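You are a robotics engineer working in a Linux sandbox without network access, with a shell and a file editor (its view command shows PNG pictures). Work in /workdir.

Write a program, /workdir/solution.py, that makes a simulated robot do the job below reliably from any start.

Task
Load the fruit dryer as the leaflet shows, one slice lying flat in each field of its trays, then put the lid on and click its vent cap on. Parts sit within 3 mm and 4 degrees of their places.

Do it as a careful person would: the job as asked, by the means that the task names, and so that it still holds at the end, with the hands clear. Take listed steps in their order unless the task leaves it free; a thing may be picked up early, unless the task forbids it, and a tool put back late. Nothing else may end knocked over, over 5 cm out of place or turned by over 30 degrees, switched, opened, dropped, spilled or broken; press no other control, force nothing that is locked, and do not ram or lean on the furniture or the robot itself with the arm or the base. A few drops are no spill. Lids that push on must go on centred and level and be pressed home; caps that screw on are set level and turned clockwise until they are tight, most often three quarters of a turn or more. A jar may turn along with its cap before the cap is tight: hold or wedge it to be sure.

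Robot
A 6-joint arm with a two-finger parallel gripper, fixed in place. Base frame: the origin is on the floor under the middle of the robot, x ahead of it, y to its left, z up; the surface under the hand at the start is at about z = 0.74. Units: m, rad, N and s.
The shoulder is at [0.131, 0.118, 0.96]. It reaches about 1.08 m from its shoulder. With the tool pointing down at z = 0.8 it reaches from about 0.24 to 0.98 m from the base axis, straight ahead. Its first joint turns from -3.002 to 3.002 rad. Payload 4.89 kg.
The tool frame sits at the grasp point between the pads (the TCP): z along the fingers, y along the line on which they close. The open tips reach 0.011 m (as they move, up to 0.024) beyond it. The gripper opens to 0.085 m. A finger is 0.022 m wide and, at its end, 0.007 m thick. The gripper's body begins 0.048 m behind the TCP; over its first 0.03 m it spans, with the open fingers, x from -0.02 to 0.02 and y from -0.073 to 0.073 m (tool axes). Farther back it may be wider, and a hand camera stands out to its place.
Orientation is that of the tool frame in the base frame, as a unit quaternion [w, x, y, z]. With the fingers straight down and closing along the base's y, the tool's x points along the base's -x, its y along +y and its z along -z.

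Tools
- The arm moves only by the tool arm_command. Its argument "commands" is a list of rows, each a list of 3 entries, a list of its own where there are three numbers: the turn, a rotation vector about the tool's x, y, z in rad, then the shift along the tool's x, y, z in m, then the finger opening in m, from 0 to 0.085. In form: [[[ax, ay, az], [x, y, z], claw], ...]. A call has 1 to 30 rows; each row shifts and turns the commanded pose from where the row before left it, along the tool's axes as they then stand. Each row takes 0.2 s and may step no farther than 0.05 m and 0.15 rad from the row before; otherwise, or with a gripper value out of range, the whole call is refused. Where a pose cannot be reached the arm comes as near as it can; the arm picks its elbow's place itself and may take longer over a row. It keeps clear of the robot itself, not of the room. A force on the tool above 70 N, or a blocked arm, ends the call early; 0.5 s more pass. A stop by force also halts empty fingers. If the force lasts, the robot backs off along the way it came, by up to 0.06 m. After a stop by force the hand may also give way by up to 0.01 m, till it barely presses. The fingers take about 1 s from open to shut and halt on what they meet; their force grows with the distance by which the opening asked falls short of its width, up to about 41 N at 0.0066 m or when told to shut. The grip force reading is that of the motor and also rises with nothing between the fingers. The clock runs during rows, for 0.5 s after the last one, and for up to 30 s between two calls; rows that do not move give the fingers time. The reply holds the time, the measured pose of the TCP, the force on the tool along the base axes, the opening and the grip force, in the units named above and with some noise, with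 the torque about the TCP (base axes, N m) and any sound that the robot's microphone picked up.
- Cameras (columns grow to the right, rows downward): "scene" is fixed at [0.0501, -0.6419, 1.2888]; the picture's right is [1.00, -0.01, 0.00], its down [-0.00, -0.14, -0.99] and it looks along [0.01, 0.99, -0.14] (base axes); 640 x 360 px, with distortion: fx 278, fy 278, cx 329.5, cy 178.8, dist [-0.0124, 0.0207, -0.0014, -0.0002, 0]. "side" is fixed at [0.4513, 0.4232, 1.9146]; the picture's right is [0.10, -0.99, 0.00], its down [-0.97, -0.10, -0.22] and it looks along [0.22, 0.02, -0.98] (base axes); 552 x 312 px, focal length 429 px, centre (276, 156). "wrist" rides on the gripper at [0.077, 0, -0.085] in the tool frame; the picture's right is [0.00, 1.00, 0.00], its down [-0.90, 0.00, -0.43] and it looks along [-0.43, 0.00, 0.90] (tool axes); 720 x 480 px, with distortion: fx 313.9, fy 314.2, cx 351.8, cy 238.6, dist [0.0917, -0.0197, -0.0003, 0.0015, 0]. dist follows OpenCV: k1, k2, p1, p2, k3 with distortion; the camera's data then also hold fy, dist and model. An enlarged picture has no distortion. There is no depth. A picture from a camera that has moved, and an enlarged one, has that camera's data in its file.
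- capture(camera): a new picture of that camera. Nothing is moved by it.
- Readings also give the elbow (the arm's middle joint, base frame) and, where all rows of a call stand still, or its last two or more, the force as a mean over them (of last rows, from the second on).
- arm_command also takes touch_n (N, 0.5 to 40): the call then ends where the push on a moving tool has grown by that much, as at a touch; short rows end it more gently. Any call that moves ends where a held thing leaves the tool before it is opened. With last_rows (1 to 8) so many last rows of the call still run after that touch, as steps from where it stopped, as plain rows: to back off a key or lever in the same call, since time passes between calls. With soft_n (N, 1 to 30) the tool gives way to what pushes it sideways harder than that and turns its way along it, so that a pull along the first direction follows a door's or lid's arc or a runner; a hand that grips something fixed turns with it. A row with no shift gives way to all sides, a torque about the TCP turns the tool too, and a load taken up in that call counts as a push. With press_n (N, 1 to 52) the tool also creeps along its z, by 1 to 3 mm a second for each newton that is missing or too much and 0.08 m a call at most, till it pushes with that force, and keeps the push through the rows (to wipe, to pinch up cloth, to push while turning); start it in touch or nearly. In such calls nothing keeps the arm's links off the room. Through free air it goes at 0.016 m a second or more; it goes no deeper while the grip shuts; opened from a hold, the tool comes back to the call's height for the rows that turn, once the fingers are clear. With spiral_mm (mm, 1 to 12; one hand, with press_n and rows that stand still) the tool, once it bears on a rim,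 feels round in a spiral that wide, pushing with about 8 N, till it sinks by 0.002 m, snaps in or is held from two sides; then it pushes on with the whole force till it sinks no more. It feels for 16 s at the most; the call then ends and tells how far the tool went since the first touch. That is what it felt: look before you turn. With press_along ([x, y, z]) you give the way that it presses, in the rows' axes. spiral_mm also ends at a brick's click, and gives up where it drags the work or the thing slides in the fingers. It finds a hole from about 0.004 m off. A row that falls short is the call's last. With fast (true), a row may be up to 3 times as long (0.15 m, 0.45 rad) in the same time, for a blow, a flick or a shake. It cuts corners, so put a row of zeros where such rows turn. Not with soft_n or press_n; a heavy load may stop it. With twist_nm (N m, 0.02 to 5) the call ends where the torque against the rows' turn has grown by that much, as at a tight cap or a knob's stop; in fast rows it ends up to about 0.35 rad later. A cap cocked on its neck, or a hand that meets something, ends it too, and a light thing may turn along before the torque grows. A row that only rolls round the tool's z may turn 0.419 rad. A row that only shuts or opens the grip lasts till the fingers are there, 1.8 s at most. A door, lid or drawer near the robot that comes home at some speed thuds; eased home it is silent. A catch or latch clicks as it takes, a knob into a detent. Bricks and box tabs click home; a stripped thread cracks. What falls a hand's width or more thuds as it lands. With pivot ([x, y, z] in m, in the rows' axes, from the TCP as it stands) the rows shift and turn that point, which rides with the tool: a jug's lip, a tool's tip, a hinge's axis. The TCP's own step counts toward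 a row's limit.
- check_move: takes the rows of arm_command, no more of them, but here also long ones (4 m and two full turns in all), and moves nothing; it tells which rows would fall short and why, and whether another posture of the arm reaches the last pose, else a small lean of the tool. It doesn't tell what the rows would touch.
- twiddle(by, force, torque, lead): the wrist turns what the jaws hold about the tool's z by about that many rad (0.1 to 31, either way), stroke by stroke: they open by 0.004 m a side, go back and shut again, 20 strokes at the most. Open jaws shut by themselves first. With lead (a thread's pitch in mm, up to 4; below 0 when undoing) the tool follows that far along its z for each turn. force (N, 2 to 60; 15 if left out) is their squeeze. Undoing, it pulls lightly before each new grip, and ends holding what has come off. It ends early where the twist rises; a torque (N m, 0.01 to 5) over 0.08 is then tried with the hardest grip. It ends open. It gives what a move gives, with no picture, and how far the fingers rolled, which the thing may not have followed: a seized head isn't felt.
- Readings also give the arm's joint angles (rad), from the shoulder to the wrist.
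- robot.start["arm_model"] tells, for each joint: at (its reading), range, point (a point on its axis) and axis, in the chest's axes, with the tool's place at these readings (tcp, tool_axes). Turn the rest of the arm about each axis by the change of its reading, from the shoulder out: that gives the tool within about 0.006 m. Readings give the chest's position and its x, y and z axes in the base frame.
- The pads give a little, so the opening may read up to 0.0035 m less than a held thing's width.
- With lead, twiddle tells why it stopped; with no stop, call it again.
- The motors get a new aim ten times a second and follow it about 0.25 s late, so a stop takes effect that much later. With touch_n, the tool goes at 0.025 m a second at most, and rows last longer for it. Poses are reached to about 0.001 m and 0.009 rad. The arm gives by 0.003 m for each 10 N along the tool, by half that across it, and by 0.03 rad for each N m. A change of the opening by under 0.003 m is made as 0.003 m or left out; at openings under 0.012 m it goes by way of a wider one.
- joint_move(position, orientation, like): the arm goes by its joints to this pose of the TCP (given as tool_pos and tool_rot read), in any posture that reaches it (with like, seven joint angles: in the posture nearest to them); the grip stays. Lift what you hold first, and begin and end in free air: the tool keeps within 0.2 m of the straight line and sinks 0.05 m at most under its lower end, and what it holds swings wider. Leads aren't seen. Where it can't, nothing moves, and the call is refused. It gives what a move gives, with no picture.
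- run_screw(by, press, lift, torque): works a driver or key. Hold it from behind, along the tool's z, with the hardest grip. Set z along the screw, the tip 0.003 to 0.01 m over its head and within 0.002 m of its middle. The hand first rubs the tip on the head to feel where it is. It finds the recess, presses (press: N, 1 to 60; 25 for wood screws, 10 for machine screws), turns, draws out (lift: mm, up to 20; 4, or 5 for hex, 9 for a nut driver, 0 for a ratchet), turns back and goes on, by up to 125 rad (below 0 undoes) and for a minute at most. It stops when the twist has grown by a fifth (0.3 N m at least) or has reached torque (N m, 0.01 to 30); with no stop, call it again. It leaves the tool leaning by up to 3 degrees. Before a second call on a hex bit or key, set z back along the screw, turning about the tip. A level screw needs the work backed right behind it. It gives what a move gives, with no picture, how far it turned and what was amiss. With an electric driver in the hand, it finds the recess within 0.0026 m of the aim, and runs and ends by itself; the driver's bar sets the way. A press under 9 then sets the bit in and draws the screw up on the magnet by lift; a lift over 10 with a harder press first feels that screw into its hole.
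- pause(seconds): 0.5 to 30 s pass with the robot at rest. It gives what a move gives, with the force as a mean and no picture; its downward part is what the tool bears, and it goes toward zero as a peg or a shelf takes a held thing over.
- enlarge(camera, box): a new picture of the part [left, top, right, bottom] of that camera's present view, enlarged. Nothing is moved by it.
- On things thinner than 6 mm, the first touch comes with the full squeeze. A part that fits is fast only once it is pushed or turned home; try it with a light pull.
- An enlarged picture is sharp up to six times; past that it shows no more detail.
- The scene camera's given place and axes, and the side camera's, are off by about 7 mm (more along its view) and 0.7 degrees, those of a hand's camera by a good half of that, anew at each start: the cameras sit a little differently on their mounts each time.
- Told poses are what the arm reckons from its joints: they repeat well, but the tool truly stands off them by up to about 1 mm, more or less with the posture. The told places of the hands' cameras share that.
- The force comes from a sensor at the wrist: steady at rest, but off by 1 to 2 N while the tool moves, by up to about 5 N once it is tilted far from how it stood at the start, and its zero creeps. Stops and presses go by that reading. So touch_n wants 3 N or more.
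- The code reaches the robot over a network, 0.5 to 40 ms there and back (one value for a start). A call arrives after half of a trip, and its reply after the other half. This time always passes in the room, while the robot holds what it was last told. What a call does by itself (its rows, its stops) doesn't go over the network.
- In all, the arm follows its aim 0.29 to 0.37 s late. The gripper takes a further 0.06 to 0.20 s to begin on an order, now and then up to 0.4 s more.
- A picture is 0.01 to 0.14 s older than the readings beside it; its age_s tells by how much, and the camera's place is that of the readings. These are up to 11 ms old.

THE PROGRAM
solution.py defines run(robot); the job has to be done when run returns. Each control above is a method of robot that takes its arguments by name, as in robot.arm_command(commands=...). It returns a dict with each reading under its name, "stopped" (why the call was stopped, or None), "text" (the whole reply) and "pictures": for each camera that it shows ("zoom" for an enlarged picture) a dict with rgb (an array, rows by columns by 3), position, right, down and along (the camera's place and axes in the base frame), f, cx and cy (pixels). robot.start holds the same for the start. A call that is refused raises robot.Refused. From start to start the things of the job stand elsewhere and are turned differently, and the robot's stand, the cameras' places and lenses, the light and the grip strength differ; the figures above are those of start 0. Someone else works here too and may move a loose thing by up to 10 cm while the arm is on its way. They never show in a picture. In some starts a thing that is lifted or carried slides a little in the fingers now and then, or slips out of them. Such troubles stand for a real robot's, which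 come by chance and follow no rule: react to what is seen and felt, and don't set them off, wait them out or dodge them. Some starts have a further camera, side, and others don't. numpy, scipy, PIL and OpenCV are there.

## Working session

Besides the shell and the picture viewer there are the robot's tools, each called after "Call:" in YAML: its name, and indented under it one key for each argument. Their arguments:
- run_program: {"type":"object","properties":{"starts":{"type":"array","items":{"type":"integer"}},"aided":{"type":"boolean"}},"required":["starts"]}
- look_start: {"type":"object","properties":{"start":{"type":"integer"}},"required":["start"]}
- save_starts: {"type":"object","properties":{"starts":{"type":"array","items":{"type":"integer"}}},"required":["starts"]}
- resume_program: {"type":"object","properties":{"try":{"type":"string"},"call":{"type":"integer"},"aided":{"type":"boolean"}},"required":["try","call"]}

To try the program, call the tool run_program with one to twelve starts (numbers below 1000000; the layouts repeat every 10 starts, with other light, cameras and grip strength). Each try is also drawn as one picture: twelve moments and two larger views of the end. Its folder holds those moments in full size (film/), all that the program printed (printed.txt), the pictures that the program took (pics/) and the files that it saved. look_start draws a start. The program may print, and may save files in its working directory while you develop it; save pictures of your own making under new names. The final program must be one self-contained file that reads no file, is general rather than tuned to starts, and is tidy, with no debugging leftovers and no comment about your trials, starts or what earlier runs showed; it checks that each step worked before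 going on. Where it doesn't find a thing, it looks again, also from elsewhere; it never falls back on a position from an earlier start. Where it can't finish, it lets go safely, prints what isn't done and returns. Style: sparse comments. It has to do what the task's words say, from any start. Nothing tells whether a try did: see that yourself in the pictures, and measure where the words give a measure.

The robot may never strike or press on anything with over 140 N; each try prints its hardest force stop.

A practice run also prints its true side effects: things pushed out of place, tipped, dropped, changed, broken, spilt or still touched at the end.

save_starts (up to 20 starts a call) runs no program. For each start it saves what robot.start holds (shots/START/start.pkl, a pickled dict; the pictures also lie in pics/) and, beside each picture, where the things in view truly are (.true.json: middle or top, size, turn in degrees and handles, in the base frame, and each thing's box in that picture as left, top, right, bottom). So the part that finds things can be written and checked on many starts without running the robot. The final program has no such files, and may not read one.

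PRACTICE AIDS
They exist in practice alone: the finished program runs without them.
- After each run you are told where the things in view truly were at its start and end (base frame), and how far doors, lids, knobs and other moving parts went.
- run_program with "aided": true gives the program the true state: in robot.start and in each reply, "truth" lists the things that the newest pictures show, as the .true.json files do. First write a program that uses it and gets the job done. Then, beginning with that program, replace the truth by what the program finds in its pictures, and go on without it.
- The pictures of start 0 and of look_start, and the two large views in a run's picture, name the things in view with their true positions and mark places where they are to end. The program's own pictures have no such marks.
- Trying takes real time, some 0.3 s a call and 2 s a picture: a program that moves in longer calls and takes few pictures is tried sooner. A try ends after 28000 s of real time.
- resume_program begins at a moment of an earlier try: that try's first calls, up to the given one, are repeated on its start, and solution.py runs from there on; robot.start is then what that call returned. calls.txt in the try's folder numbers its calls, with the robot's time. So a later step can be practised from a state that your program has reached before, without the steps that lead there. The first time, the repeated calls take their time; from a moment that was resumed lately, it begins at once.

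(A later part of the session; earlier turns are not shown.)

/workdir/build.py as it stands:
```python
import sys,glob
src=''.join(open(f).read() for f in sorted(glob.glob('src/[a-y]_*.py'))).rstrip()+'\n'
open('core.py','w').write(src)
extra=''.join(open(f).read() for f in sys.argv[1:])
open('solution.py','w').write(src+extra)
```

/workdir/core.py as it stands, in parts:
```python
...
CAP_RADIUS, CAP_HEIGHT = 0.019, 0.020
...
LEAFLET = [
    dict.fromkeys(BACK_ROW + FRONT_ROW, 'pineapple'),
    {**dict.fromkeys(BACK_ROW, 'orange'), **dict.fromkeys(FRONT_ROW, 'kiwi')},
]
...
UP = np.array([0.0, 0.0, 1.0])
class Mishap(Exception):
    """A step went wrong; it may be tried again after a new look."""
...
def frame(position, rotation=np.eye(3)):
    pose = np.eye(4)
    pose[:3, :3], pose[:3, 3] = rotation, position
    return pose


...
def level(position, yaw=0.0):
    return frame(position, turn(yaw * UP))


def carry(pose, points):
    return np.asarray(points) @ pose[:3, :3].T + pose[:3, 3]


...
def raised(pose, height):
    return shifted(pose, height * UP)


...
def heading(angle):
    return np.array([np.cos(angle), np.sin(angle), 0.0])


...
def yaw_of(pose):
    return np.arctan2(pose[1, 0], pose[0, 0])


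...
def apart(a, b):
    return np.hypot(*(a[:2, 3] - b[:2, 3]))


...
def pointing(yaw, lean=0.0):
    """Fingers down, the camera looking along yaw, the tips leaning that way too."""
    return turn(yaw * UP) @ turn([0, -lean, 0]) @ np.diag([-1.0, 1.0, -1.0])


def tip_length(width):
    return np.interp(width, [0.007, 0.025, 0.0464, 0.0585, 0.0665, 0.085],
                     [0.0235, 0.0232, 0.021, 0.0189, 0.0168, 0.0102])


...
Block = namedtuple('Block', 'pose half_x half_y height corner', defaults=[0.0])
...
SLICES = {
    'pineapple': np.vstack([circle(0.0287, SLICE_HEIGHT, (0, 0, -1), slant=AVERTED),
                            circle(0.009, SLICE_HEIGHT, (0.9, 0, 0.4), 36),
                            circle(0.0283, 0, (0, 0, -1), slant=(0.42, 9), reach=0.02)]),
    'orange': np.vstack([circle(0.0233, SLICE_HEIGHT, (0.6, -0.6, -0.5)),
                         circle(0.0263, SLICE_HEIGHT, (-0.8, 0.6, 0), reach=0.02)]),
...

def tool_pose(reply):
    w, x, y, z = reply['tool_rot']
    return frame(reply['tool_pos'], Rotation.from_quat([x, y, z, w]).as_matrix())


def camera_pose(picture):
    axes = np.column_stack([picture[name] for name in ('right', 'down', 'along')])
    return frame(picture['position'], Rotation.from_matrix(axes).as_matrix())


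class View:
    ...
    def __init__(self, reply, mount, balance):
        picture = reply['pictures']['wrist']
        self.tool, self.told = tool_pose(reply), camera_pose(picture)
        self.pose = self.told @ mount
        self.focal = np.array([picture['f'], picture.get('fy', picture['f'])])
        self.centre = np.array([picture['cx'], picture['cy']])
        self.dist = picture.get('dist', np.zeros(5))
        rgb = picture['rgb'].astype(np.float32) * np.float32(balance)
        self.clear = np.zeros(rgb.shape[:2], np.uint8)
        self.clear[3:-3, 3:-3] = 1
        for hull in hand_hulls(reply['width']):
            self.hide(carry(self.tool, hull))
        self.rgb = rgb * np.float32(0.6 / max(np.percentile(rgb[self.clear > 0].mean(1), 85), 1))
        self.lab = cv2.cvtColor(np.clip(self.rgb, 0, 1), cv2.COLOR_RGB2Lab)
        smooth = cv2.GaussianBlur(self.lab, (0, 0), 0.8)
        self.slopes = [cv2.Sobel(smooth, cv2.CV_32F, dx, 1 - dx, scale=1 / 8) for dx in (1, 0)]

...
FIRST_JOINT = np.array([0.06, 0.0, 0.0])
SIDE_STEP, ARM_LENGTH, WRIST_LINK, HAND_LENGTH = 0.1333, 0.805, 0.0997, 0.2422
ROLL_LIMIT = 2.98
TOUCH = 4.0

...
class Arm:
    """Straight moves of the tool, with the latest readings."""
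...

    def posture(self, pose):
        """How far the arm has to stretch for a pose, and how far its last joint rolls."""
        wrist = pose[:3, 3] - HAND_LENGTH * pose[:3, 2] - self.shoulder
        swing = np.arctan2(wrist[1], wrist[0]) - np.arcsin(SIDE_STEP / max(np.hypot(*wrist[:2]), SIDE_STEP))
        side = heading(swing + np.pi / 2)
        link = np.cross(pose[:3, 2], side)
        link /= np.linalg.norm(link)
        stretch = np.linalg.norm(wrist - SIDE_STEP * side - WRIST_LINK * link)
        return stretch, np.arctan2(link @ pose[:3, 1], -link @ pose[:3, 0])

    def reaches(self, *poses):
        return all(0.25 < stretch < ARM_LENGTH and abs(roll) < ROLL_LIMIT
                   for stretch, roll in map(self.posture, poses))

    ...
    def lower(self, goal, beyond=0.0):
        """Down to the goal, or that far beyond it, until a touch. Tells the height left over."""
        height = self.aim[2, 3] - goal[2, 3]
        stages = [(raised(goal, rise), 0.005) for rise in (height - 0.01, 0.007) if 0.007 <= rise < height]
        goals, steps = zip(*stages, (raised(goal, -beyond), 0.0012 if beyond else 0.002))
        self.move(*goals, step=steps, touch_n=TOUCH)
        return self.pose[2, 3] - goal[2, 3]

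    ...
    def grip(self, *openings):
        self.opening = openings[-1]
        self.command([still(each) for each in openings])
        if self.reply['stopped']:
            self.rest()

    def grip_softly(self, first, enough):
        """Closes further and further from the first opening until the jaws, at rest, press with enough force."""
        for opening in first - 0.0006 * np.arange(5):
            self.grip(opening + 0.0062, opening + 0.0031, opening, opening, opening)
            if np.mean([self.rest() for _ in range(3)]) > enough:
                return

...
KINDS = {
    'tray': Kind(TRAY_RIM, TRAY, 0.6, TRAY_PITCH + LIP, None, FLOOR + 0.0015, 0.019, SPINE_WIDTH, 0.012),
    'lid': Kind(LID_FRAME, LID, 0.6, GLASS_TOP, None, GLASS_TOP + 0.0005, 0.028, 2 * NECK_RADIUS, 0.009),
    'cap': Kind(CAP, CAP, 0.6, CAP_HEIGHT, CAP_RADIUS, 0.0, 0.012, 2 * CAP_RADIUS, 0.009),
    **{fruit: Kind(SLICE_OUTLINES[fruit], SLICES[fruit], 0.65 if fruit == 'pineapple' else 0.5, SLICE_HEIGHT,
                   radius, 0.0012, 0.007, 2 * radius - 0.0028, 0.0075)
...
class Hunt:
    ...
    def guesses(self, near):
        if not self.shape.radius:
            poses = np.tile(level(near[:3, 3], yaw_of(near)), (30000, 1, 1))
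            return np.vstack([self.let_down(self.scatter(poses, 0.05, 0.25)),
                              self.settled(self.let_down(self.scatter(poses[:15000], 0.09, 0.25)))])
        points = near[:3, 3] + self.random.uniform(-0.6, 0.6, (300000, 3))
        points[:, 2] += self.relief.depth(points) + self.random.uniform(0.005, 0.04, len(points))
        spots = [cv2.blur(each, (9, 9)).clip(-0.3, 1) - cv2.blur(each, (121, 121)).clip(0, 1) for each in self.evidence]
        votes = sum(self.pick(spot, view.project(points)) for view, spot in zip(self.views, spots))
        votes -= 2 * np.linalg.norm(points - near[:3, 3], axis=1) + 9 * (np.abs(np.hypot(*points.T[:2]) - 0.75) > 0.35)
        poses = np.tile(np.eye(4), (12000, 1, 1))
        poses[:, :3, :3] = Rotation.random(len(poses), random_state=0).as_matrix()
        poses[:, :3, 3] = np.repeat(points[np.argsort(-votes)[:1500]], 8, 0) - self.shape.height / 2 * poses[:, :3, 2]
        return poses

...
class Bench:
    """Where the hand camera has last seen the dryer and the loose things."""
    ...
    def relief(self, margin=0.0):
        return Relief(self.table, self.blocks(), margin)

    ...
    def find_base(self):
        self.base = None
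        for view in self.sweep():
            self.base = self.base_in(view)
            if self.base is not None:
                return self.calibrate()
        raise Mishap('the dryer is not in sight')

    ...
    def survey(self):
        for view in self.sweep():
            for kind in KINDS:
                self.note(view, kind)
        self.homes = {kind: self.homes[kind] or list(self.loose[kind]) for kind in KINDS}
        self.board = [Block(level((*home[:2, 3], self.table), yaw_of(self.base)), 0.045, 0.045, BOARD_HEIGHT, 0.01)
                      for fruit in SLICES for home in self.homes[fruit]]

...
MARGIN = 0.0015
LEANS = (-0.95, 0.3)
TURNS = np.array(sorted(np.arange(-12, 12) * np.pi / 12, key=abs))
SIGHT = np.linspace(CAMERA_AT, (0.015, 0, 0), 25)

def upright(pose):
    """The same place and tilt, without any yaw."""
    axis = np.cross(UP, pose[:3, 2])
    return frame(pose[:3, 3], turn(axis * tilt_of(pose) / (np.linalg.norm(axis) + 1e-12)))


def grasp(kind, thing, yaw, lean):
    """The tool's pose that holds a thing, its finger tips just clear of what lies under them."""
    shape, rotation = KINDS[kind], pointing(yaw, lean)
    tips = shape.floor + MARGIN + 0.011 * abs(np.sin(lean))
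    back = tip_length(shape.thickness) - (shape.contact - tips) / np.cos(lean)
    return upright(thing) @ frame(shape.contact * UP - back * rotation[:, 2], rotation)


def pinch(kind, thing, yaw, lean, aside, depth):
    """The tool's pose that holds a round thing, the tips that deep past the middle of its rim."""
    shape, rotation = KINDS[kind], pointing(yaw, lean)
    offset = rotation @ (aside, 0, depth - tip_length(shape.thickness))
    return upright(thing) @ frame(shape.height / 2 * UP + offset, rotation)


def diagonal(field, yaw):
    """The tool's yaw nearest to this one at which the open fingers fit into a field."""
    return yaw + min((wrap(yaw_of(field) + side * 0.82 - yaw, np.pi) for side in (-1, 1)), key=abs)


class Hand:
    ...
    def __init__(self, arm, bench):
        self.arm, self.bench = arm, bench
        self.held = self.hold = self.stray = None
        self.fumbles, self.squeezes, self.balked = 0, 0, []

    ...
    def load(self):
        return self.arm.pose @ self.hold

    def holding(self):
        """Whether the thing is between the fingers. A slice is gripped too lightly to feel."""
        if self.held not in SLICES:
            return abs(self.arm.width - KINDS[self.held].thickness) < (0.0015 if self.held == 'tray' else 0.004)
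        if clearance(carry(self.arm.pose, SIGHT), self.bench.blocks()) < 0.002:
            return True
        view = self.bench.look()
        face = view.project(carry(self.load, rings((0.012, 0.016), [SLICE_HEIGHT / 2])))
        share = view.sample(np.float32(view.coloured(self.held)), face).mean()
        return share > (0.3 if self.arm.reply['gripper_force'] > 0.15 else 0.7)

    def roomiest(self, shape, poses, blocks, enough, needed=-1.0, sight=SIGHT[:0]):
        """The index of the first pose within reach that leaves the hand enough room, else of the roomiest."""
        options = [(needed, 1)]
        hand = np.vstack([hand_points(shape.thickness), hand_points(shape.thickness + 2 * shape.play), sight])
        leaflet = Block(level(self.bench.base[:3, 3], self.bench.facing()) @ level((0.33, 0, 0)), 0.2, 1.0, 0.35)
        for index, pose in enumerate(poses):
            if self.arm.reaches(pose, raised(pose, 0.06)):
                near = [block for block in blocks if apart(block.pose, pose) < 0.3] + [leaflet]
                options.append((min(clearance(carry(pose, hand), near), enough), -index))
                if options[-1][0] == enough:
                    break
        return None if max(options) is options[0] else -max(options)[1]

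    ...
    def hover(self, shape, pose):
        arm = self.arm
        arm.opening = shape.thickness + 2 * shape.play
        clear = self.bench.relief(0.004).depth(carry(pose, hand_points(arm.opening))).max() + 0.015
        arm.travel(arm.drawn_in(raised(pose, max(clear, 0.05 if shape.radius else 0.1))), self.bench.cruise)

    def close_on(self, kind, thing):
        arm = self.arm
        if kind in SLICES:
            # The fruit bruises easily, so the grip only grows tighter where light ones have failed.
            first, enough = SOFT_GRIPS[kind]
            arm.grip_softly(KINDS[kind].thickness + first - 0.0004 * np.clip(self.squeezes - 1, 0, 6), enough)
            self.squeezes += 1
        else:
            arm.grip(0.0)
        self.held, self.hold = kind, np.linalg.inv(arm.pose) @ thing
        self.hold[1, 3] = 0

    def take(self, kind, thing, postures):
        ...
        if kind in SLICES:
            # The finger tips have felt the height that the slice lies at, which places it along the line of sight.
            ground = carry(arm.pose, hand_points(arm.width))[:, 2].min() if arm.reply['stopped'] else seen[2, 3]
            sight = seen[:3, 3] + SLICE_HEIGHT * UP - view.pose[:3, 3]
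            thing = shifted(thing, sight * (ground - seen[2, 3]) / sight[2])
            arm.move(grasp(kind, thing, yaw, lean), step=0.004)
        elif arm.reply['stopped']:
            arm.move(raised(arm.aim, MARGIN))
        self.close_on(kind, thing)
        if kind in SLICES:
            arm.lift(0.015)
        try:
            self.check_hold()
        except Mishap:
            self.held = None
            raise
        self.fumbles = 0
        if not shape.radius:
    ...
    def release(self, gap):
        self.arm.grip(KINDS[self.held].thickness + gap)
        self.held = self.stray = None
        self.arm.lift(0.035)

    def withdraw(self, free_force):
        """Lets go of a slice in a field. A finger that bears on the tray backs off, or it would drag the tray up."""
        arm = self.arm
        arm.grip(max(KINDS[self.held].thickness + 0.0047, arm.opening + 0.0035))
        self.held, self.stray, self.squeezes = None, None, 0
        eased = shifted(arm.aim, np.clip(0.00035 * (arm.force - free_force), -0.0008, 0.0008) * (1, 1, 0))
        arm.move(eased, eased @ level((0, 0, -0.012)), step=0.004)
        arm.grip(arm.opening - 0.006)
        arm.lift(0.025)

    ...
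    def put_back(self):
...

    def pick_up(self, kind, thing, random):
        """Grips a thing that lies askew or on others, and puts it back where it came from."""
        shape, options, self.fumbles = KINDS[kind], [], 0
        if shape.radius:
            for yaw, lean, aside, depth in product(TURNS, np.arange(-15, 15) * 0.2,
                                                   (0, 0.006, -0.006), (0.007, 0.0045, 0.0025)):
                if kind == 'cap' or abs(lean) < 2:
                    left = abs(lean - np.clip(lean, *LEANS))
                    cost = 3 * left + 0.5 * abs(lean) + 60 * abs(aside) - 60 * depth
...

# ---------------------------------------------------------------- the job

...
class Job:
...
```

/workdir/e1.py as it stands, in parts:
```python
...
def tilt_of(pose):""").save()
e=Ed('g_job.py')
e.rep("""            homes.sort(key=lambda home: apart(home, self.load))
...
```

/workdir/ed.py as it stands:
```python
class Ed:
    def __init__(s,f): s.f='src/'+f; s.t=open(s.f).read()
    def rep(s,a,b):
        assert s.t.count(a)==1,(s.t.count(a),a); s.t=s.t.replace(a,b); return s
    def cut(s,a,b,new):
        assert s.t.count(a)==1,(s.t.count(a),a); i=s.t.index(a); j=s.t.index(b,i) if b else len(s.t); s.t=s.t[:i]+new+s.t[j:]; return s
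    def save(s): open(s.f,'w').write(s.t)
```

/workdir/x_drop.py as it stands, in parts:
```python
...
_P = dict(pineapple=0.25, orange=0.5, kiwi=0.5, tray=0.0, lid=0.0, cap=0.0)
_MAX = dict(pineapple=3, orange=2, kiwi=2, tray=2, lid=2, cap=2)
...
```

```bash
cd /workdir && cat pm.py; python - <<'E'
import glob,json,cv2,numpy as np
from core import *
fs=sorted(glob.glob('runs/043_start466706/pics/*_wrist.png'))
rays=[]
for i,f in enumerate(fs):
    if not 78<=i<112: continue
    j=json.load(open(f[:-3]+'json'))
    if i==78: print(j)
    im=cv2.imread(f); hsv=cv2.cvtColor(im,cv2.COLOR_BGR2HSV)
    m=((hsv[...,0]>80)&(hsv[...,0]<100)&(hsv[...,1]>120)).astype(np.uint8)
    m=cv2.morphologyEx(m,cv2.MORPH_OPEN,np.ones((5,5)))
    n,l,st,ce=cv2.connectedComponentsWithStats(m)
    if n<2: print(i,f[-13:],'none'); continue
    k=1+st[1:,4].argmax()
    K=np.array([[j['f'],0,j['cx']],[0,j.get('fy',j['f']),j['cy']],[0,0,1]])
    u=cv2.undistortPoints(ce[k][None,None],K,np.array(j['dist'],float))[0,0]
    d=np.array(j['right'])*u[0]+np.array(j['down'])*u[1]+np.array(j['along']); p=np.array(j['position'])
    q=p+d*(0.759-p[2])/d[2]
    print(i,f[-13:],st[k,4],q.round(3),'dist from j1',np.hypot(q[0]-0.06,q[1]).round(3), 'cam',p.round(3))
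E
```

```text
import sys,glob,cv2,numpy as np
run,a,b=sys.argv[1],int(sys.argv[2]),int(sys.argv[3]); w=int(sys.argv[4]) if len(sys.argv)>4 else 300
d=glob.glob(f'runs/{int(run.split("/")[0]):03d}_start{run.split("/")[1]}')[0]
fs=sorted(glob.glob(d+'/pics/*wrist.png')); print(len(fs)); ims=[]
for i,f in list(enumerate(fs))[a:b]:
    im=cv2.resize(cv2.imread(f),(w,w*2//3),interpolation=cv2.INTER_AREA); cv2.putText(im,str(i),(3,16),0,0.6,(0,0,255),2); ims.append(im)
n=1500//w
while len(ims)%n: ims.append(ims[0]*0)
cv2.imwrite('v/a.png',np.vstack([np.hstack(ims[i:i+n]) for i in range(0,len(ims),n)]))
{'position': [0.7088, 0.4527, 1.1123], 'right': [-0.0244, 0.9997, 0.0036], 'down': [0.8563, 0.019, 0.516], 'along': [0.5158, 0.0157, -0.8566], 'f': 313.9, 'cx': 351.8, 'cy': 238.6, 'fy': 314.2, 'dist': [0.0917, -0.0197, -0.0003, 0.0015, 0], 'model': 'radial', 'age_s': 0.023}
78 364_wrist.png 35 [1.036 0.453 0.759] dist from j1 1.076 cam [0.709 0.453 1.112]
79 366_wrist.png none
80 368_wrist.png 3211 [0.574 0.892 0.759] dist from j1 1.03 cam [0.583 0.904 0.93 ]
81 371_wrist.png 2464 [0.568 0.886 0.759] dist from j1 1.021 cam [0.583 0.904 0.881]
82 374_wrist.png 577 [0.627 0.696 0.759] dist from j1 0.897 cam [0.694 0.662 1.006]
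83 380_wrist.png 120 [0.706 0.862 0.759] dist from j1 1.077 cam [0.737 0.504 1.091]
84 382_wrist.png 106 [0.715 0.856 0.759] dist from j1 1.078 cam [0.584 0.538 1.091]
85 384_wrist.png 1061 [0.724 0.852 0.759] dist from j1 1.08 cam [0.5   0.752 1.053]
86 386_wrist.png 137 [0.715 0.854 0.759] dist from j1 1.076 cam [0.614 0.572 1.112]
87 388_wrist.png 321 [0.704 0.862 0.759] dist from j1 1.076 cam [0.745 0.597 0.994]
88 390_wrist.png 270 [0.713 0.852 0.759] dist from j1 1.074 cam [0.578 0.688 1.054]
89 393_wrist.png 425 [0.731 0.851 0.759] dist from j1 1.083 cam [0.447 0.817 1.007]
90 395_wrist.png 246 [0.713 0.852 0.759] dist from j1 1.074 cam [0.578 0.688 1.054]
91 401_wrist.png 332 [0.703 0.864 0.759] dist from j1 1.077 cam [0.766 0.592 0.98 ]
92 403_wrist.png 248 [0.713 0.853 0.759] dist from j1 1.074 cam [0.591 0.68  1.054]
93 405_wrist.png 738 [0.722 0.855 0.759] dist from j1 1.081 cam [0.46  0.802 1.018]
94 407_wrist.png 253 [0.713 0.853 0.759] dist from j1 1.074 cam [0.591 0.679 1.054]
95 414_wrist.png 303 [0.706 0.86  0.759] dist from j1 1.076 cam [0.726 0.605 1.007]
96 416_wrist.png 273 [0.714 0.852 0.759] dist from j1 1.074 cam [0.566 0.697 1.054]
97 418_wrist.png 636 [0.723 0.853 0.759] dist from j1 1.08 cam [0.434 0.832 0.994]
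98 420_wrist.png 271 [0.714 0.852 0.759] dist from j1 1.074 cam [0.567 0.697 1.055]
99 428_wrist.png 284 [0.707 0.864 0.759] dist from j1 1.08 cam [0.734 0.606 1.007]
100 430_wrist.png 232 [0.719 0.854 0.759] dist from j1 1.079 cam [0.532 0.731 1.053]
101 432_wrist.png 389 [0.736 0.854 0.759] dist from j1 1.089 cam [0.434 0.824 0.993]
102 434_wrist.png 228 [0.719 0.854 0.759] dist from j1 1.079 cam [0.532 0.731 1.054]
103 438_wrist.png 303 [0.707 0.866 0.759] dist from j1 1.081 cam [0.743 0.601 0.994]
104 440_wrist.png 294 [0.716 0.855 0.759] dist from j1 1.078 cam [0.537 0.733 1.054]
105 442_wrist.png 439 [0.734 0.855 0.759] dist from j1 1.089 cam [0.437 0.823 0.993]
106 444_wrist.png 277 [0.717 0.854 0.759] dist from j1 1.078 cam [0.537 0.733 1.054]
107 448_wrist.png 318 [0.704 0.87  0.759] dist from j1 1.083 cam [0.78  0.582 0.951]
108 451_wrist.png 257 [0.715 0.858 0.759] dist from j1 1.079 cam [0.598 0.682 1.054]
109 453_wrist.png 750 [0.723 0.86  0.759] dist from j1 1.086 cam [0.464 0.798 1.02 ]
110 455_wrist.png 242 [0.715 0.857 0.759] dist from j1 1.079 cam [0.598 0.68  1.053]
111 459_wrist.png 325 [0.703 0.871 0.759] dist from j1 1.083 cam [0.783 0.584 0.952]
```

```bash
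cd /workdir && cp -r src src_v2 && python - <<'E'
from ed import Ed
Ed('c_arm.py').rep('''SIDE_STEP, ARM_LENGTH, WRIST_LINK, HAND_LENGTH = 0.1333, 0.805, 0.0997, 0.2422
''','''SIDE_STEP, ARM_LENGTH, WRIST_LINK, HAND_LENGTH = 0.1333, 0.805, 0.0997, 0.2422
LINK_RADIUS = 0.048
''').rep('''    def posture(self, pose):
        """How far the arm has to stretch for a pose, and how far its last joint rolls."""
        wrist = pose[:3, 3] - HAND_LENGTH * pose[:3, 2] - self.shoulder
        swing = np.arctan2(wrist[1], wrist[0]) - np.arcsin(SIDE_STEP / max(np.hypot(*wrist[:2]), SIDE_STEP))
        side = heading(swing + np.pi / 2)
        link = np.cross(pose[:3, 2], side)
        link /= np.linalg.norm(link)
        stretch = np.linalg.norm(wrist - SIDE_STEP * side - WRIST_LINK * link)
        return stretch, np.arctan2(link @ pose[:3, 1], -link @ pose[:3, 0])
''','''    def wrist_for(self, pose):
        """The wrist's place as seen from the shoulder, and the axes of its first two joints."""
        wrist = pose[:3, 3] - HAND_LENGTH * pose[:3, 2] - self.shoulder
        swing = np.arctan2(wrist[1], wrist[0]) - np.arcsin(SIDE_STEP / max(np.hypot(*wrist[:2]), SIDE_STEP))
        side = heading(swing + np.pi / 2)
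        link = np.cross(pose[:3, 2], side)
        return wrist, side, link / np.linalg.norm(link)

    def posture(self, pose):
        """How far the arm has to stretch for a pose, and how far its last joint rolls."""
        wrist, side, link = self.wrist_for(pose)
        stretch = np.linalg.norm(wrist - SIDE_STEP * side - WRIST_LINK * link)
        return stretch, np.arctan2(link @ pose[:3, 1], -link @ pose[:3, 0])

    def links(self, pose):
        """Points along the middle of the wrist's links, and as low as the forearm can lie."""
        wrist, side, link = self.wrist_for(pose)
        bend = wrist - WRIST_LINK * link
        root = bend - SIDE_STEP * side
        lines = np.linspace([wrist, bend, root], [bend, root - 0.02 * side, root / 2], 12)
        return self.shoulder + lines.reshape(-1, 3)
''').save()
Ed('e_hunt.py').rep('''- 0.75) > 0.35)''','''- 0.78) > 0.38)''').save()
Ed('g_job.py').rep('''def diagonal(field, yaw):''','''def odd_grasps(kind, thing):
    """The tool's poses that hold a thing which lies askew, each with a cost."""
    if KINDS[kind].radius:
        for yaw, lean, aside, depth in product(TURNS, np.arange(-15, 15) * 0.2,
                                               (0, 0.006, -0.006), (0.007, 0.0045, 0.0025)):
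            if kind == 'cap' or abs(lean) < 2:
                left = abs(lean - np.clip(lean, *LEANS))
                cost = 3 * left + 0.5 * abs(lean) + 60 * abs(aside) - 60 * depth
                yield cost, pinch(kind, thing, yaw, lean, aside, depth)
    else:
        own = yaw_of(np.linalg.inv(upright(thing)) @ thing)
        for yaw, lean in product(np.arange(0, 6, np.pi if kind == 'tray' else np.pi / 2), np.arange(-3, 3) * 0.15):
            yield 2 * abs(lean), grasp(kind, thing, own + yaw, lean)


def face_grasps(cap):
    """The same for a cap that stands on its rim, held by its faces; it can then only be set on its rim again."""
    middle, axis = carry(cap, CAP_HEIGHT / 2 * UP), np.arctan2(cap[1, 2], cap[0, 2])
    for side, slew, lean, depth in product((-1, 1), np.arange(-5, 6) * 0.1,
                                           np.arange(-13, 14) * 0.08, (0.005, 0.0, -0.005, -0.01)):
        rotation = pointing(axis + side * np.pi / 2 + slew, lean)
        cost = 4 + 2 * abs(slew) - 60 * depth
        yield cost, frame(middle + (depth - tip_length(CAP_HEIGHT)) * rotation[:, 2], rotation)


def diagonal(field, yaw):''').rep('''LEANS = (-0.95, 0.3)
''','''LEANS = (-0.95, 0.3)
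CAP_BY_FACES = KINDS['cap']._replace(thickness=CAP_HEIGHT, play=0.018)
''').rep('''        self.held = self.hold = self.stray = None
''','''        self.held = self.hold = self.span = self.stray = None
''').rep('''abs(self.arm.width - KINDS[self.held].thickness) <''','''abs(self.arm.width - self.span) <''').rep('''        for index, pose in enumerate(poses):
            if self.arm.reaches(pose, raised(pose, 0.06)):
''','''        relief = self.bench.relief(LINK_RADIUS)
        for index, pose in enumerate(poses):
            if self.arm.reaches(pose, raised(pose, 0.06)) and relief.depth(self.arm.links(pose)).max() < -LINK_RADIUS:
''').rep('''    def close_on(self, kind, thing):
        arm = self.arm
''','''    def close_on(self, kind, thing, shape):
        arm = self.arm
''').rep('''arm.grip_softly(KINDS[kind].thickness + first''','''arm.grip_softly(shape.thickness + first''').rep('''        self.held, self.hold = kind, np.linalg.inv(arm.pose) @ thing
        self.hold[1, 3] = 0
''','''        self.held, self.hold, self.span = kind, np.linalg.inv(arm.pose) @ thing, shape.thickness
        self.hold[1, 3] = -self.hold[1, 2] * shape.height / 2
''').rep('''        self.close_on(kind, thing)
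        if kind in SLICES:''','''        self.close_on(kind, thing, shape)
        if kind in SLICES:''').rep('''self.arm.grip(KINDS[self.held].thickness + gap)''','''self.arm.grip(self.span + gap)''').rep('''arm.grip(max(KINDS[self.held].thickness + 0.0047''','''arm.grip(max(self.span + 0.0047''').save()
s=open('src/g_job.py').read()
a=s.index('    def pick_up(self'); b=s.index('# ---------------------------------------------------------------- the job')
s=s[:a]+'''    def cheapest(self, shape, options, thing, needed, random):
        """A list of at most one cost and pose: the cheapest with room. Ways that have balked there cost more."""
        balked = np.array([pose[:3, 1] for pose in self.balked if apart(pose, thing) < 0.03] + [0 * UP])
        options = [(cost + np.arccos(-pose[2, 2]) + 2 * (np.abs(balked @ pose[:3, 1]) > 0.94).sum()
                    + random.uniform(0, 0.3), pose) for cost, pose in options if pose[2, 2] < -0.5]
        options.sort(key=lambda option: option[0])
        blocks = self.bench.blocks() + [Block(level((*thing[:2, 3], self.bench.table)), 1.0, 1.0, 0.0)]
        index = self.roomiest(shape, [pose for _, pose in options], blocks, 0.002, needed)
        return [] if index is None else [options[index]]

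    def choose_odd_grasp(self, kind, thing, random):
        """The tool's pose, and the shape that the jaws meet there. Where room is scarce, they open less."""
        ways = [(KINDS[kind], list(odd_grasps(kind, thing)))]
        if kind == 'cap' and abs(thing[2, 2]) < 0.3:
            ways.append((CAP_BY_FACES, list(face_grasps(thing))))
        for needed in (0.001, -1.0):
            choices = [(cost, pose, shape) for shape, options in ways
                       for cost, pose in self.cheapest(shape, options, thing, needed, random)]
            if choices:
                return min(choices, key=lambda choice: choice[0])[1:]
            ways = [(shape._replace(play=shape.play / 2), options) for shape, options in ways]
        raise Mishap(f'the {kind} is out of reach')

    def pick_up(self, kind, thing, random):
        """Grips a thing that lies askew or on others, and puts it back where it came from."""
        self.fumbles = 0
        pose, shape = self.choose_odd_grasp(kind, thing, random)
        self.balked.append(pose)
        self.hover(shape, pose)
        if self.arm.lower(pose) > 0.005:
            raise Mishap(f'the fingers met something above the {kind}')
        self.close_on(kind, thing, shape)
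        if not self.holding():
            self.held = None
            raise Mishap(f'the fingers missed the {kind}')
        self.balked.pop()
        self.put_back()


'''+s[b:]
open('src/g_job.py','w').write(s)
E
python build.py && cp keep_clean.py solution.py && ls runs/043_start466706/pics | head -30; sed -n 1,24p runs/043_start466706/calls.txt; sed -n 1,93p src/b_vis.py | grep -n "def tool_pose" -A14
cat > t59.py <<'E'
import glob,json,cv2,pickle,numpy as np
from core import *
st=pickle.load(open('shots/6/start.pkl','rb'))
T=np.linalg.inv(tool_pose(st))@camera_pose(st['pictures']['wrist'])
fs=sorted(glob.glob('runs/043_start466706/pics/*_wrist.png'))
def rep(f):
    j=json.load(open(f[:-3]+'json')); j={k:np.array(v) if isinstance(v,list) else v for k,v in j.items()}; j['rgb']=cv2.imread(f)[...,::-1].copy()
    tool=camera_pose(j)@np.linalg.inv(T); q=Rotation.from_matrix(tool[:3,:3]).as_quat()
    return {'tool_pos':tool[:3,3],'tool_rot':np.r_[q[3],q[:3]],'width':0.085,'pictures':{'wrist':j}}
class R: start=st
it=iter(fs if '000_' not in fs[0] else fs[1:])
arm=Arm(R); b=Bench(R,arm); b.go_to_see=lambda *a,**k:None; b.capture=lambda:rep(next(it))
b.find_base(); b.survey()
print(b.base.round(4),b.table,b.mount.round(4))
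pickle.dump({k:getattr(b,k) for k in('mount','balance','table','base','homes','board')}|{'board':[tuple(x) for x in b.board]},open('st466.pkl','wb'))
print({k:[p[:2,3].round(3).tolist() for p in v] for k,v in b.homes.items()})
E
python t59.py
```

```text
000_scene.json
000_scene.png
000_side.json
000_side.png
000_wrist.json
000_wrist.png
002_wrist.json
002_wrist.png
004_wrist.json
004_wrist.png
007_wrist.json
007_wrist.png
009_wrist.json
009_wrist.png
011_wrist.json
011_wrist.png
014_wrist.json
014_wrist.png
016_wrist.json
016_wrist.png
018_wrist.json
018_wrist.png
021_wrist.json
021_wrist.png
024_wrist.json
024_wrist.png
027_wrist.json
027_wrist.png
030_wrist.json
030_wrist.png
1 1.9 s arm_command
2 2.0 s capture
3 4.7 s arm_command
4 4.8 s capture
5 7.7 s arm_command
6 7.7 s capture
7 9.4 s arm_command
8 9.4 s capture
9 11.1 s arm_command
10 11.2 s capture
11 14.1 s arm_command
12 14.1 s capture
13 17.0 s arm_command
14 17.0 s capture
15 18.6 s arm_command
16 18.6 s capture
17 20.9 s arm_command
18 21.0 s capture
19 27.8 s arm_command
20 27.8 s capture
21 34.6 s arm_command
22 34.6 s capture
23 41.4 s arm_command
24 41.4 s capture
84:def tool_pose(reply):
85-    w, x, y, z = reply['tool_rot']
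86-    return frame(reply['tool_pos'], Rotation.from_quat([x, y, z, w]).as_matrix())
87-
88-
89-def camera_pose(picture):
90-    axes = np.column_stack([picture[name] for name in ('right', 'down', 'along')])
91-    return frame(picture['position'], Rotation.from_matrix(axes).as_matrix())
92-
93-
[[ 0.0246  0.9997  0.      0.7802]
 [-0.9997  0.0246  0.      0.4564]
 [ 0.      0.      1.      0.741 ]
 [ 0.      0.      0.      1.    ]] 0.7410009740688838 [[ 1.0e+00  7.7e-03  5.0e-03  2.7e-03]
 [-7.7e-03  1.0e+00 -5.4e-03 -4.4e-03]
 [-5.1e-03  5.3e-03  1.0e+00 -6.0e-04]
 [ 0.0e+00  0.0e+00  0.0e+00  1.0e+00]]
{'tray': [[0.566, 0.722], [0.774, 0.715]], 'lid': [[0.58, 0.449]], 'cap': [[0.58, 0.897]], 'pineapple': [[0.816, 0.261], [0.815, 0.094], [0.732, 0.178], [0.563, 0.18], [0.648, 0.264], [0.562, 0.096]], 'orange': [[0.816, 0.178], [0.731, 0.095], [0.564, 0.264]], 'kiwi': [[0.732, 0.262], [0.647, 0.179], [0.647, 0.095]]}
```

```bash
cd /workdir && python - <<'E'
import pickle,numpy as np
d=pickle.load(open('st466.pkl','rb'))
src=f'''
_S=pickle_loads({pickle.dumps(d)!r})
_jinit=Job.__init__
def _ji(self,robot):
    _jinit(self,robot); b=self.bench
    for k,v in _S.items(): setattr(b,k,v)
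    b.board=[Block(*x) for x in b.board]; b.stack=['tray','tray','lid']; self.done=6
    self.hand.stray='cap',level((0.70,0.84,b.table))
Job.__init__=_ji
'''.replace('pickle_loads','_pk.loads')
open('x_466.py','w').write(src)
E
python build.py dbg.py x_466.py
```

```text
(no output)
```

Call:
resume_program:
  try: "043_start466706"
  call: 349

```text
start 466706: the program ran to its end; ended at 777 s after 59 calls; force stops 0; side effects: none; picture: runs/044_start466706/film.png
truly, at the start (base frame, m): fruit dryer base middle [0.775, 0.456, 0.771], turned -89.0 degrees; drying tray middle [0.566, 0.722, 0.756], turned -89.0 degrees; pineapple ring middle [0.815, 0.261, 0.757], turned -91.0 degrees; pineapple ring middle [0.731, 0.178, 0.757], turned -24.0 degrees; pineapple ring middle [0.562, 0.095, 0.757], turned 43.0 degrees; pineapple ring middle [0.814, 0.093, 0.757], turned 110.0 degrees; pineapple ring middle [0.647, 0.263, 0.757], turned 177.0 degrees; pineapple ring middle [0.563, 0.179, 0.757], turned -116.0 degrees; drying tray middle [0.774, 0.714, 0.756], turned -89.0 degrees; orange slice middle [0.73, 0.094, 0.757], turned -91.0 degrees; orange slice middle [0.563, 0.263, 0.757], turned -24.0 degrees; orange slice middle [0.815, 0.177, 0.757], turned 43.0 degrees; kiwi slice middle [0.731, 0.262, 0.757], turned 110.0 degrees; kiwi slice middle [0.646, 0.095, 0.757], turned 177.0 degrees; kiwi slice middle [0.647, 0.179, 0.757], turned -116.0 degrees; dryer lid middle [0.579, 0.448, 0.758], turned -93.0 degrees
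truly, at the end (base frame, m): fruit dryer base middle [0.775, 0.456, 0.771], turned -89.0 degrees; drying tray middle [0.779, 0.455, 0.814], turned -89.0 degrees; pineapple ring middle [0.821, 0.383, 0.812], turned -91.0 degrees; pineapple ring middle [0.741, 0.454, 0.812], turned -24.0 degrees; pineapple ring middle [0.817, 0.53, 0.812], turned 43.0 degrees; pineapple ring middle [0.743, 0.38, 0.812], turned 111.0 degrees; pineapple ring middle [0.819, 0.456, 0.812], turned 178.0 degrees; pineapple ring middle [0.739, 0.528, 0.812], turned -116.0 degrees; drying tray middle [0.779, 0.455, 0.842], turned -89.0 degrees; orange slice middle [0.818, 0.456, 0.84], turned -91.0 degrees; orange slice middle [0.817, 0.53, 0.84], turned -24.0 degrees; orange slice middle [0.82, 0.382, 0.84], turned 44.0 degrees; kiwi slice middle [0.742, 0.38, 0.84], turned 110.0 degrees; kiwi slice middle [0.738, 0.528, 0.84], turned 177.0 degrees; kiwi slice middle [0.741, 0.454, 0.84], turned -116.0 degrees; dryer lid middle [0.779, 0.455, 0.872], turned -89.0 degrees
The dryer is loaded and closed; its cap clicked.
calls {'pic': 18, 'call': 59} real 226 cpu 23
```

```bash
cd /workdir && grep -v "fit V\|PIC" runs/044_start466706/log.txt | cut -c1-200 | head -120; python pm.py 44/466706 0 20
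```

```text
> recover  cap [0.7000 0.8400 0.7410 y0.0 t0.0]
  > find_stray  cap [0.7000 0.8400 0.7410 y0.0 t0.0]
    #1 t649.2 n7 [0.7108, 0.7147, 1.0042] F [-0.1, 0.0, 0.7] w 0.0851 0.0
    #3 t651.5 n7 [0.6404, 0.7683, 1.0208] F [-0.1, -0.4, 0.9] w 0.0851 0.0
    #5 t653.7 n7 [0.5553, 0.8254, 0.9912] F [-1.1, -0.5, 1.6] w 0.0851 0.0
    #7 t656.0 n7 [0.6399, 0.7681, 1.0204] F [-0.8, -0.1, 1.2] w 0.0851 0.2
    HUNT cap [1, 2, 3, 4] [0.7001 0.8615 0.7599 y-114.6 t90.3] 1.2138347215011538 marks [[0.69, 0.67, 0.72, 0.66], [0.31, 0.47, 0.54, 0.48]] truth  cpu 6
  < find_stray = [0.7001 0.8615 0.7599 y-114.6 t90.3]
  > lies_free  cap [0.7001 0.8615 0.7599 y-114.6 t90.3]
  < lies_free = False
  > pick_up  cap [0.7001 0.8615 0.7599 y-114.6 t90.3] 
    > choose_odd_grasp  cap [0.7001 0.8615 0.7599 y-114.6 t90.3] 
      > cheapest  (~ ~ 0.6000) ((7.2300 [0.6962 0.8643 0.7580 y47.0 t82.9]) (7.3800 [0.6940 0.8654 0.7577 y47.0 t82.9]) (7.5000 [0.6923 0.8664 0.7575 y47.0 t82.9])) [0.7001 0.8615 0.7599 y-114.6 t90.3
      < cheapest = ()
      > cheapest  (~ ~ 0.6000) ((4.7000 [0.6966 0.8479 0.7691 y36.8 t120.4]) (5.0000 [0.6932 0.8453 0.7717 y36.8 t120.4]) (5.3000 [0.6897 0.8427 0.7742 y36.8 t120.4])) [0.7001 0.8615 0.7599 y-114.6 t9
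      < cheapest = ((6.0624 [0.6933 0.8395 0.7831 y-131.7 t134.2]))
    < choose_odd_grasp = ([0.6933 0.8395 0.7831 y-131.7 t134.2] (~ ~ 0.6000))
    #9 t665.1 n8 [0.6935, 0.8389, 0.8325] F [-1.2, -0.4, 2.0] w 0.056 0.0
      #10 t668.6 n14 [0.6929, 0.8397, 0.7821] F [-1.0, -0.2, 1.8] w 0.056 0.0
    < lower  [0.6933 0.8395 0.7831 y-131.7 t134.2] = -0.0010
    > close_on  cap [0.7001 0.8615 0.7599 y-114.6 t90.3] (~ ~ 0.6000)
      #11 t670.3 n1 [0.6929, 0.8397, 0.7822] F [-0.9, -0.2, 2.1] w 0.0207 41.6
    > holding 
    < holding = True
    > put_back 
      > resting_pose 
      < resting_pose = [0.5595 0.7147 0.7921 y-131.8 t162.8]
      #12 t673.0 n10 [0.5591, 0.7143, 0.8081] F [-0.5, -0.1, 1.0] w 0.0204 41.5
        #13 t675.7 n17 [0.5592, 0.7144, 0.7937] F [-0.6, 0.1, 1.9] w 0.0204 41.6 stopped in row 11: the force on the tool changed by as much as was asked; the commanded pose now lies on the r
      < lower  [0.5595 0.7147 0.7921 y-131.8 t162.8] 0.0100 = 0.0016
      > release  0.0140
        #14 t676.8 n1 [0.5592, 0.7144, 0.7937] F [-0.8, -0.3, 1.0] w 0.0344 0.1
        #15 t678.3 n4 [0.5593, 0.7142, 0.8287] F [-0.4, -0.4, 0.6] w 0.0344 0.1
> recover  cap [0.5573 0.7266 0.7640 y-114.1 t98.4]
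  > find_stray  cap [0.5573 0.7266 0.7640 y-114.1 t98.4]
    #16 t682.0 n15 [0.5943, 0.6795, 1.0326] F [0.2, -0.2, 0.1] w 0.0344 0.0
    #18 t684.9 n11 [0.5212, 0.6791, 1.033] F [0.0, -0.3, 0.7] w 0.0344 0.0
    #20 t687.9 n11 [0.4908, 0.7529, 1.0295] F [-0.7, -0.8, 1.2] w 0.0344 0.2
    #22 t690.9 n11 [0.5496, 0.7168, 1.0395] F [-0.6, -0.4, 0.3] w 0.0344 0.1
    HUNT cap [5, 6, 7, 8] [0.5585 0.7303 0.7599 y-131.5 t90.0] 1.2730547544279507 marks [[0.71, 0.51, 0.72, 0.42], [0.55, 0.58, 0.55, 0.58]] truth  cpu 7
  < find_stray = [0.5585 0.7303 0.7599 y-131.5 t90.0]
  > lies_free  cap [0.5585 0.7303 0.7599 y-131.5 t90.0]
  < lies_free = False
  > pick_up  cap [0.5585 0.7303 0.7599 y-131.5 t90.0] 
    > choose_odd_grasp  cap [0.5585 0.7303 0.7599 y-131.5 t90.0] 
      > cheapest  (~ ~ 0.6000) ((7.2300 [0.5559 0.7344 0.7583 y36.4 t84.0]) (7.3800 [0.5542 0.7362 0.7581 y36.4 t84.0]) (7.5000 [0.5529 0.7377 0.7579 y36.4 t84.0])) [0.5585 0.7303 0.7599 y-131.5 t90.0
      < cheapest = ((0.8854 [0.5704 0.7164 0.7721 y-34.2 t145.5]))
      > cheapest  (~ ~ 0.6000) ((4.7000 [0.5512 0.7183 0.7692 y19.9 t120.4]) (5.0000 [0.5471 0.7168 0.7717 y19.9 t120.4]) (5.3000 [0.5431 0.7153 0.7742 y19.9 t120.4])) [0.5585 0.7303 0.7599 y-131.5 t9
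      < cheapest = ((3.7482 [0.5660 0.7236 0.7782 y-131.5 t180.0]))
    < choose_odd_grasp = ([0.5704 0.7164 0.7721 y-34.2 t145.5] (~ ~ 0.6000))
    #24 t702.3 n17 [0.57, 0.7165, 0.8218] F [0.7, -0.8, 0.8] w 0.0563 0.0
      #25 t705.8 n14 [0.5714, 0.7168, 0.7721] F [0.3, -0.4, 0.7] w 0.0563 0.0
    < lower  [0.5704 0.7164 0.7721 y-34.2 t145.5] = -0.0000
    > close_on  cap [0.5585 0.7303 0.7599 y-131.5 t90.0] (~ ~ 0.6000)
      #26 t707.3 n1 [0.5714, 0.7169, 0.772] F [0.2, -0.5, 0.9] w 0.0375 41.7
    > holding 
    < holding = True
    > put_back 
      > resting_pose 
      < resting_pose = [0.5567 0.7290 0.7625 y-34.1 t125.6]
      #27 t710.9 n14 [0.5568, 0.7296, 0.7933] F [-1.1, -0.6, 1.6] w 0.0375 41.8
        #28 t714.5 n21 [0.5572, 0.7285, 0.7627] F [-1.2, -0.5, 3.1] w 0.0375 41.0 stopped in row 15: the force on the tool changed by as much as was asked; the commanded pose now lies on the r
      < lower  [0.5567 0.7290 0.7625 y-34.1 t125.6] 0.0100 = 0.0002
      > release  0.0140
        #29 t715.8 n1 [0.5572, 0.7285, 0.7627] F [-1.4, -0.4, 2.1] w 0.0524 0.1
        #30 t717.3 n4 [0.5572, 0.7287, 0.7972] F [-1.6, -0.1, 1.7] w 0.0524 0.1
> recover  cap [0.5665 0.7222 0.7437 y-138.2 t2.8]
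  > find_stray  cap [0.5665 0.7222 0.7437 y-138.2 t2.8]
    #31 t721.3 n16 [0.6031, 0.6734, 1.0329] F [-0.2, -0.5, 0.4] w 0.0524 0.0
    #33 t724.3 n11 [0.5295, 0.6748, 1.0328] F [0.2, -0.2, 1.0] w 0.0524 0.1
    #35 t727.3 n11 [0.4902, 0.7542, 1.0255] F [-0.5, -0.5, 1.1] w 0.0524 0.0
    #37 t730.2 n11 [0.5592, 0.7119, 1.0401] F [0.0, -0.1, 0.5] w 0.0524 0.1
    HUNT cap [9, 10, 11, 12] [0.5688 0.7213 0.7409 y-135.8 t3.6] 1.6809088337564346 marks [[0.72, 0.73, 0.73, 0.73], [0.92, 0.92, 0.9, 0.97]] truth  cpu 7
  < find_stray = [0.5688 0.7213 0.7409 y-135.8 t3.6]
  > lies_free  cap [0.5688 0.7213 0.7409 y-135.8 t3.6]
  < lies_free = True
> view_stack 
  #39 t739.5 n9 [0.7942, 0.4566, 1.0404] F [-0.6, -0.1, 0.9] w 0.0851 0.0
  > follow_stack  V13
  < follow_stack = True
< view_stack = V13
> close_vent  V13
  > put_cap 
    > next_loose  cap
    < next_loose = [0.5688 0.7213 0.7409 y-135.8 t0.0]
    > take  cap [0.5688 0.7213 0.7409 y-135.8 t0.0] ((0.9030 0.0000) (0.6412 0.0000) (1.1648 0.0000))
      #41 t743.1 n14 [0.5697, 0.7212, 0.8139] F [-0.4, -0.5, 1.1] w 0.0563 0.3
        #43 t746.7 n14 [0.5686, 0.7213, 0.7631] F [0.0, -0.2, 1.2] w 0.0563 0.0
      < lower  [0.5686 0.7213 0.7635 y-128.3 t180.0] 0.0000 = -0.0004
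      > close_on  cap [0.5686 0.7213 0.7402 y51.7 t0.0] (~ ~ 0.6000)
        #44 t748.9 n1 [0.5686, 0.7213, 0.7635] F [0.0, -0.4, 1.0] w 0.0375 40.5
      > check_hold 
        > holding 
        < holding = True
      < check_hold = V15
    < take = [0.5686 0.7213 0.7402 y51.7 t0.0]
    > carry_to  [0.7794 0.4557 0.8730 y30.3 t0.0]
      #46 t755.7 n30 [0.763, 0.4783, 0.9309] F [-0.1, -0.3, 0.6] w 0.0375 41.0
      #47 t756.8 n2 [0.7797, 0.4571, 0.9308] F [-0.1, 0.1, 0.7] w 0.0375 41.2
      > check_hold 
        > holding 
        < holding = True
      < check_hold = V16
    < carry_to = V16
    > lower_onto  [0.7794 0.4557 0.8730 y30.3 t0.0] 0.0030
        #49 t760.9 n16 [0.7801, 0.4567, 0.898] F [0.1, -0.3, 2.4] w 0.0375 41.1 stopped in row 16: the force on the tool changed by as much as was asked; the commanded pose now lies on the r
      < lower  [0.7794 0.4559 0.8963 y-149.6 t179.7] 0.0030 = 0.0017
    < lower_onto = 0.0017
    > holding 
    < holding = True
    > release  0.0160
      #50 t762.2 n1 [0.7801, 0.4567, 0.898] F [-0.2, -0.3, 1.2] w 0.054 0.1
      #51 t763.7 n4 [0.78, 0.4565, 0.9329] F [0.2, -0.5, 0.6] w 0.054 0.1
> view_stack 
  #52 t765.8 n7 [0.7935, 0.456, 1.04] F [-0.8, -0.5, 0.6] w 0.0851 0.0
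  > follow_stack  V17
  < follow_stack = True
< view_stack = V17
> close_vent  V17
  > press_cap 
19
```

View /workdir/v/a.png

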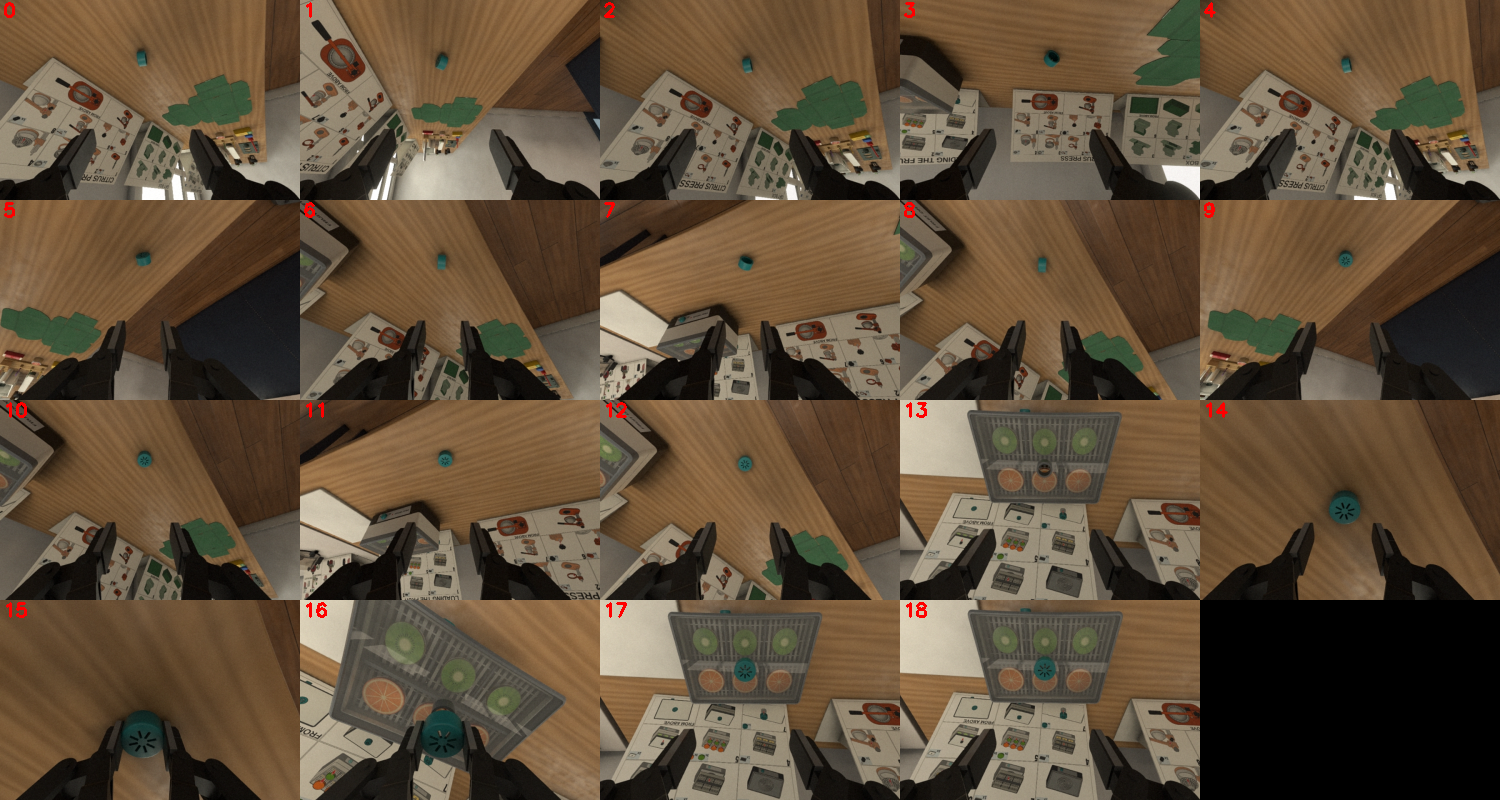

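```bash
cd /workdir && cat > x_skip.py <<'E'
LEAFLET[:] = [{}, {}]
_P.update(tray=0.0, lid=0.0, cap=1.0); _MAX.update(lid=1, cap=3); _LATE = 0.4
E
python build.py dbg.py x_drop.py x_skip.py
```

```text
(no output)
```

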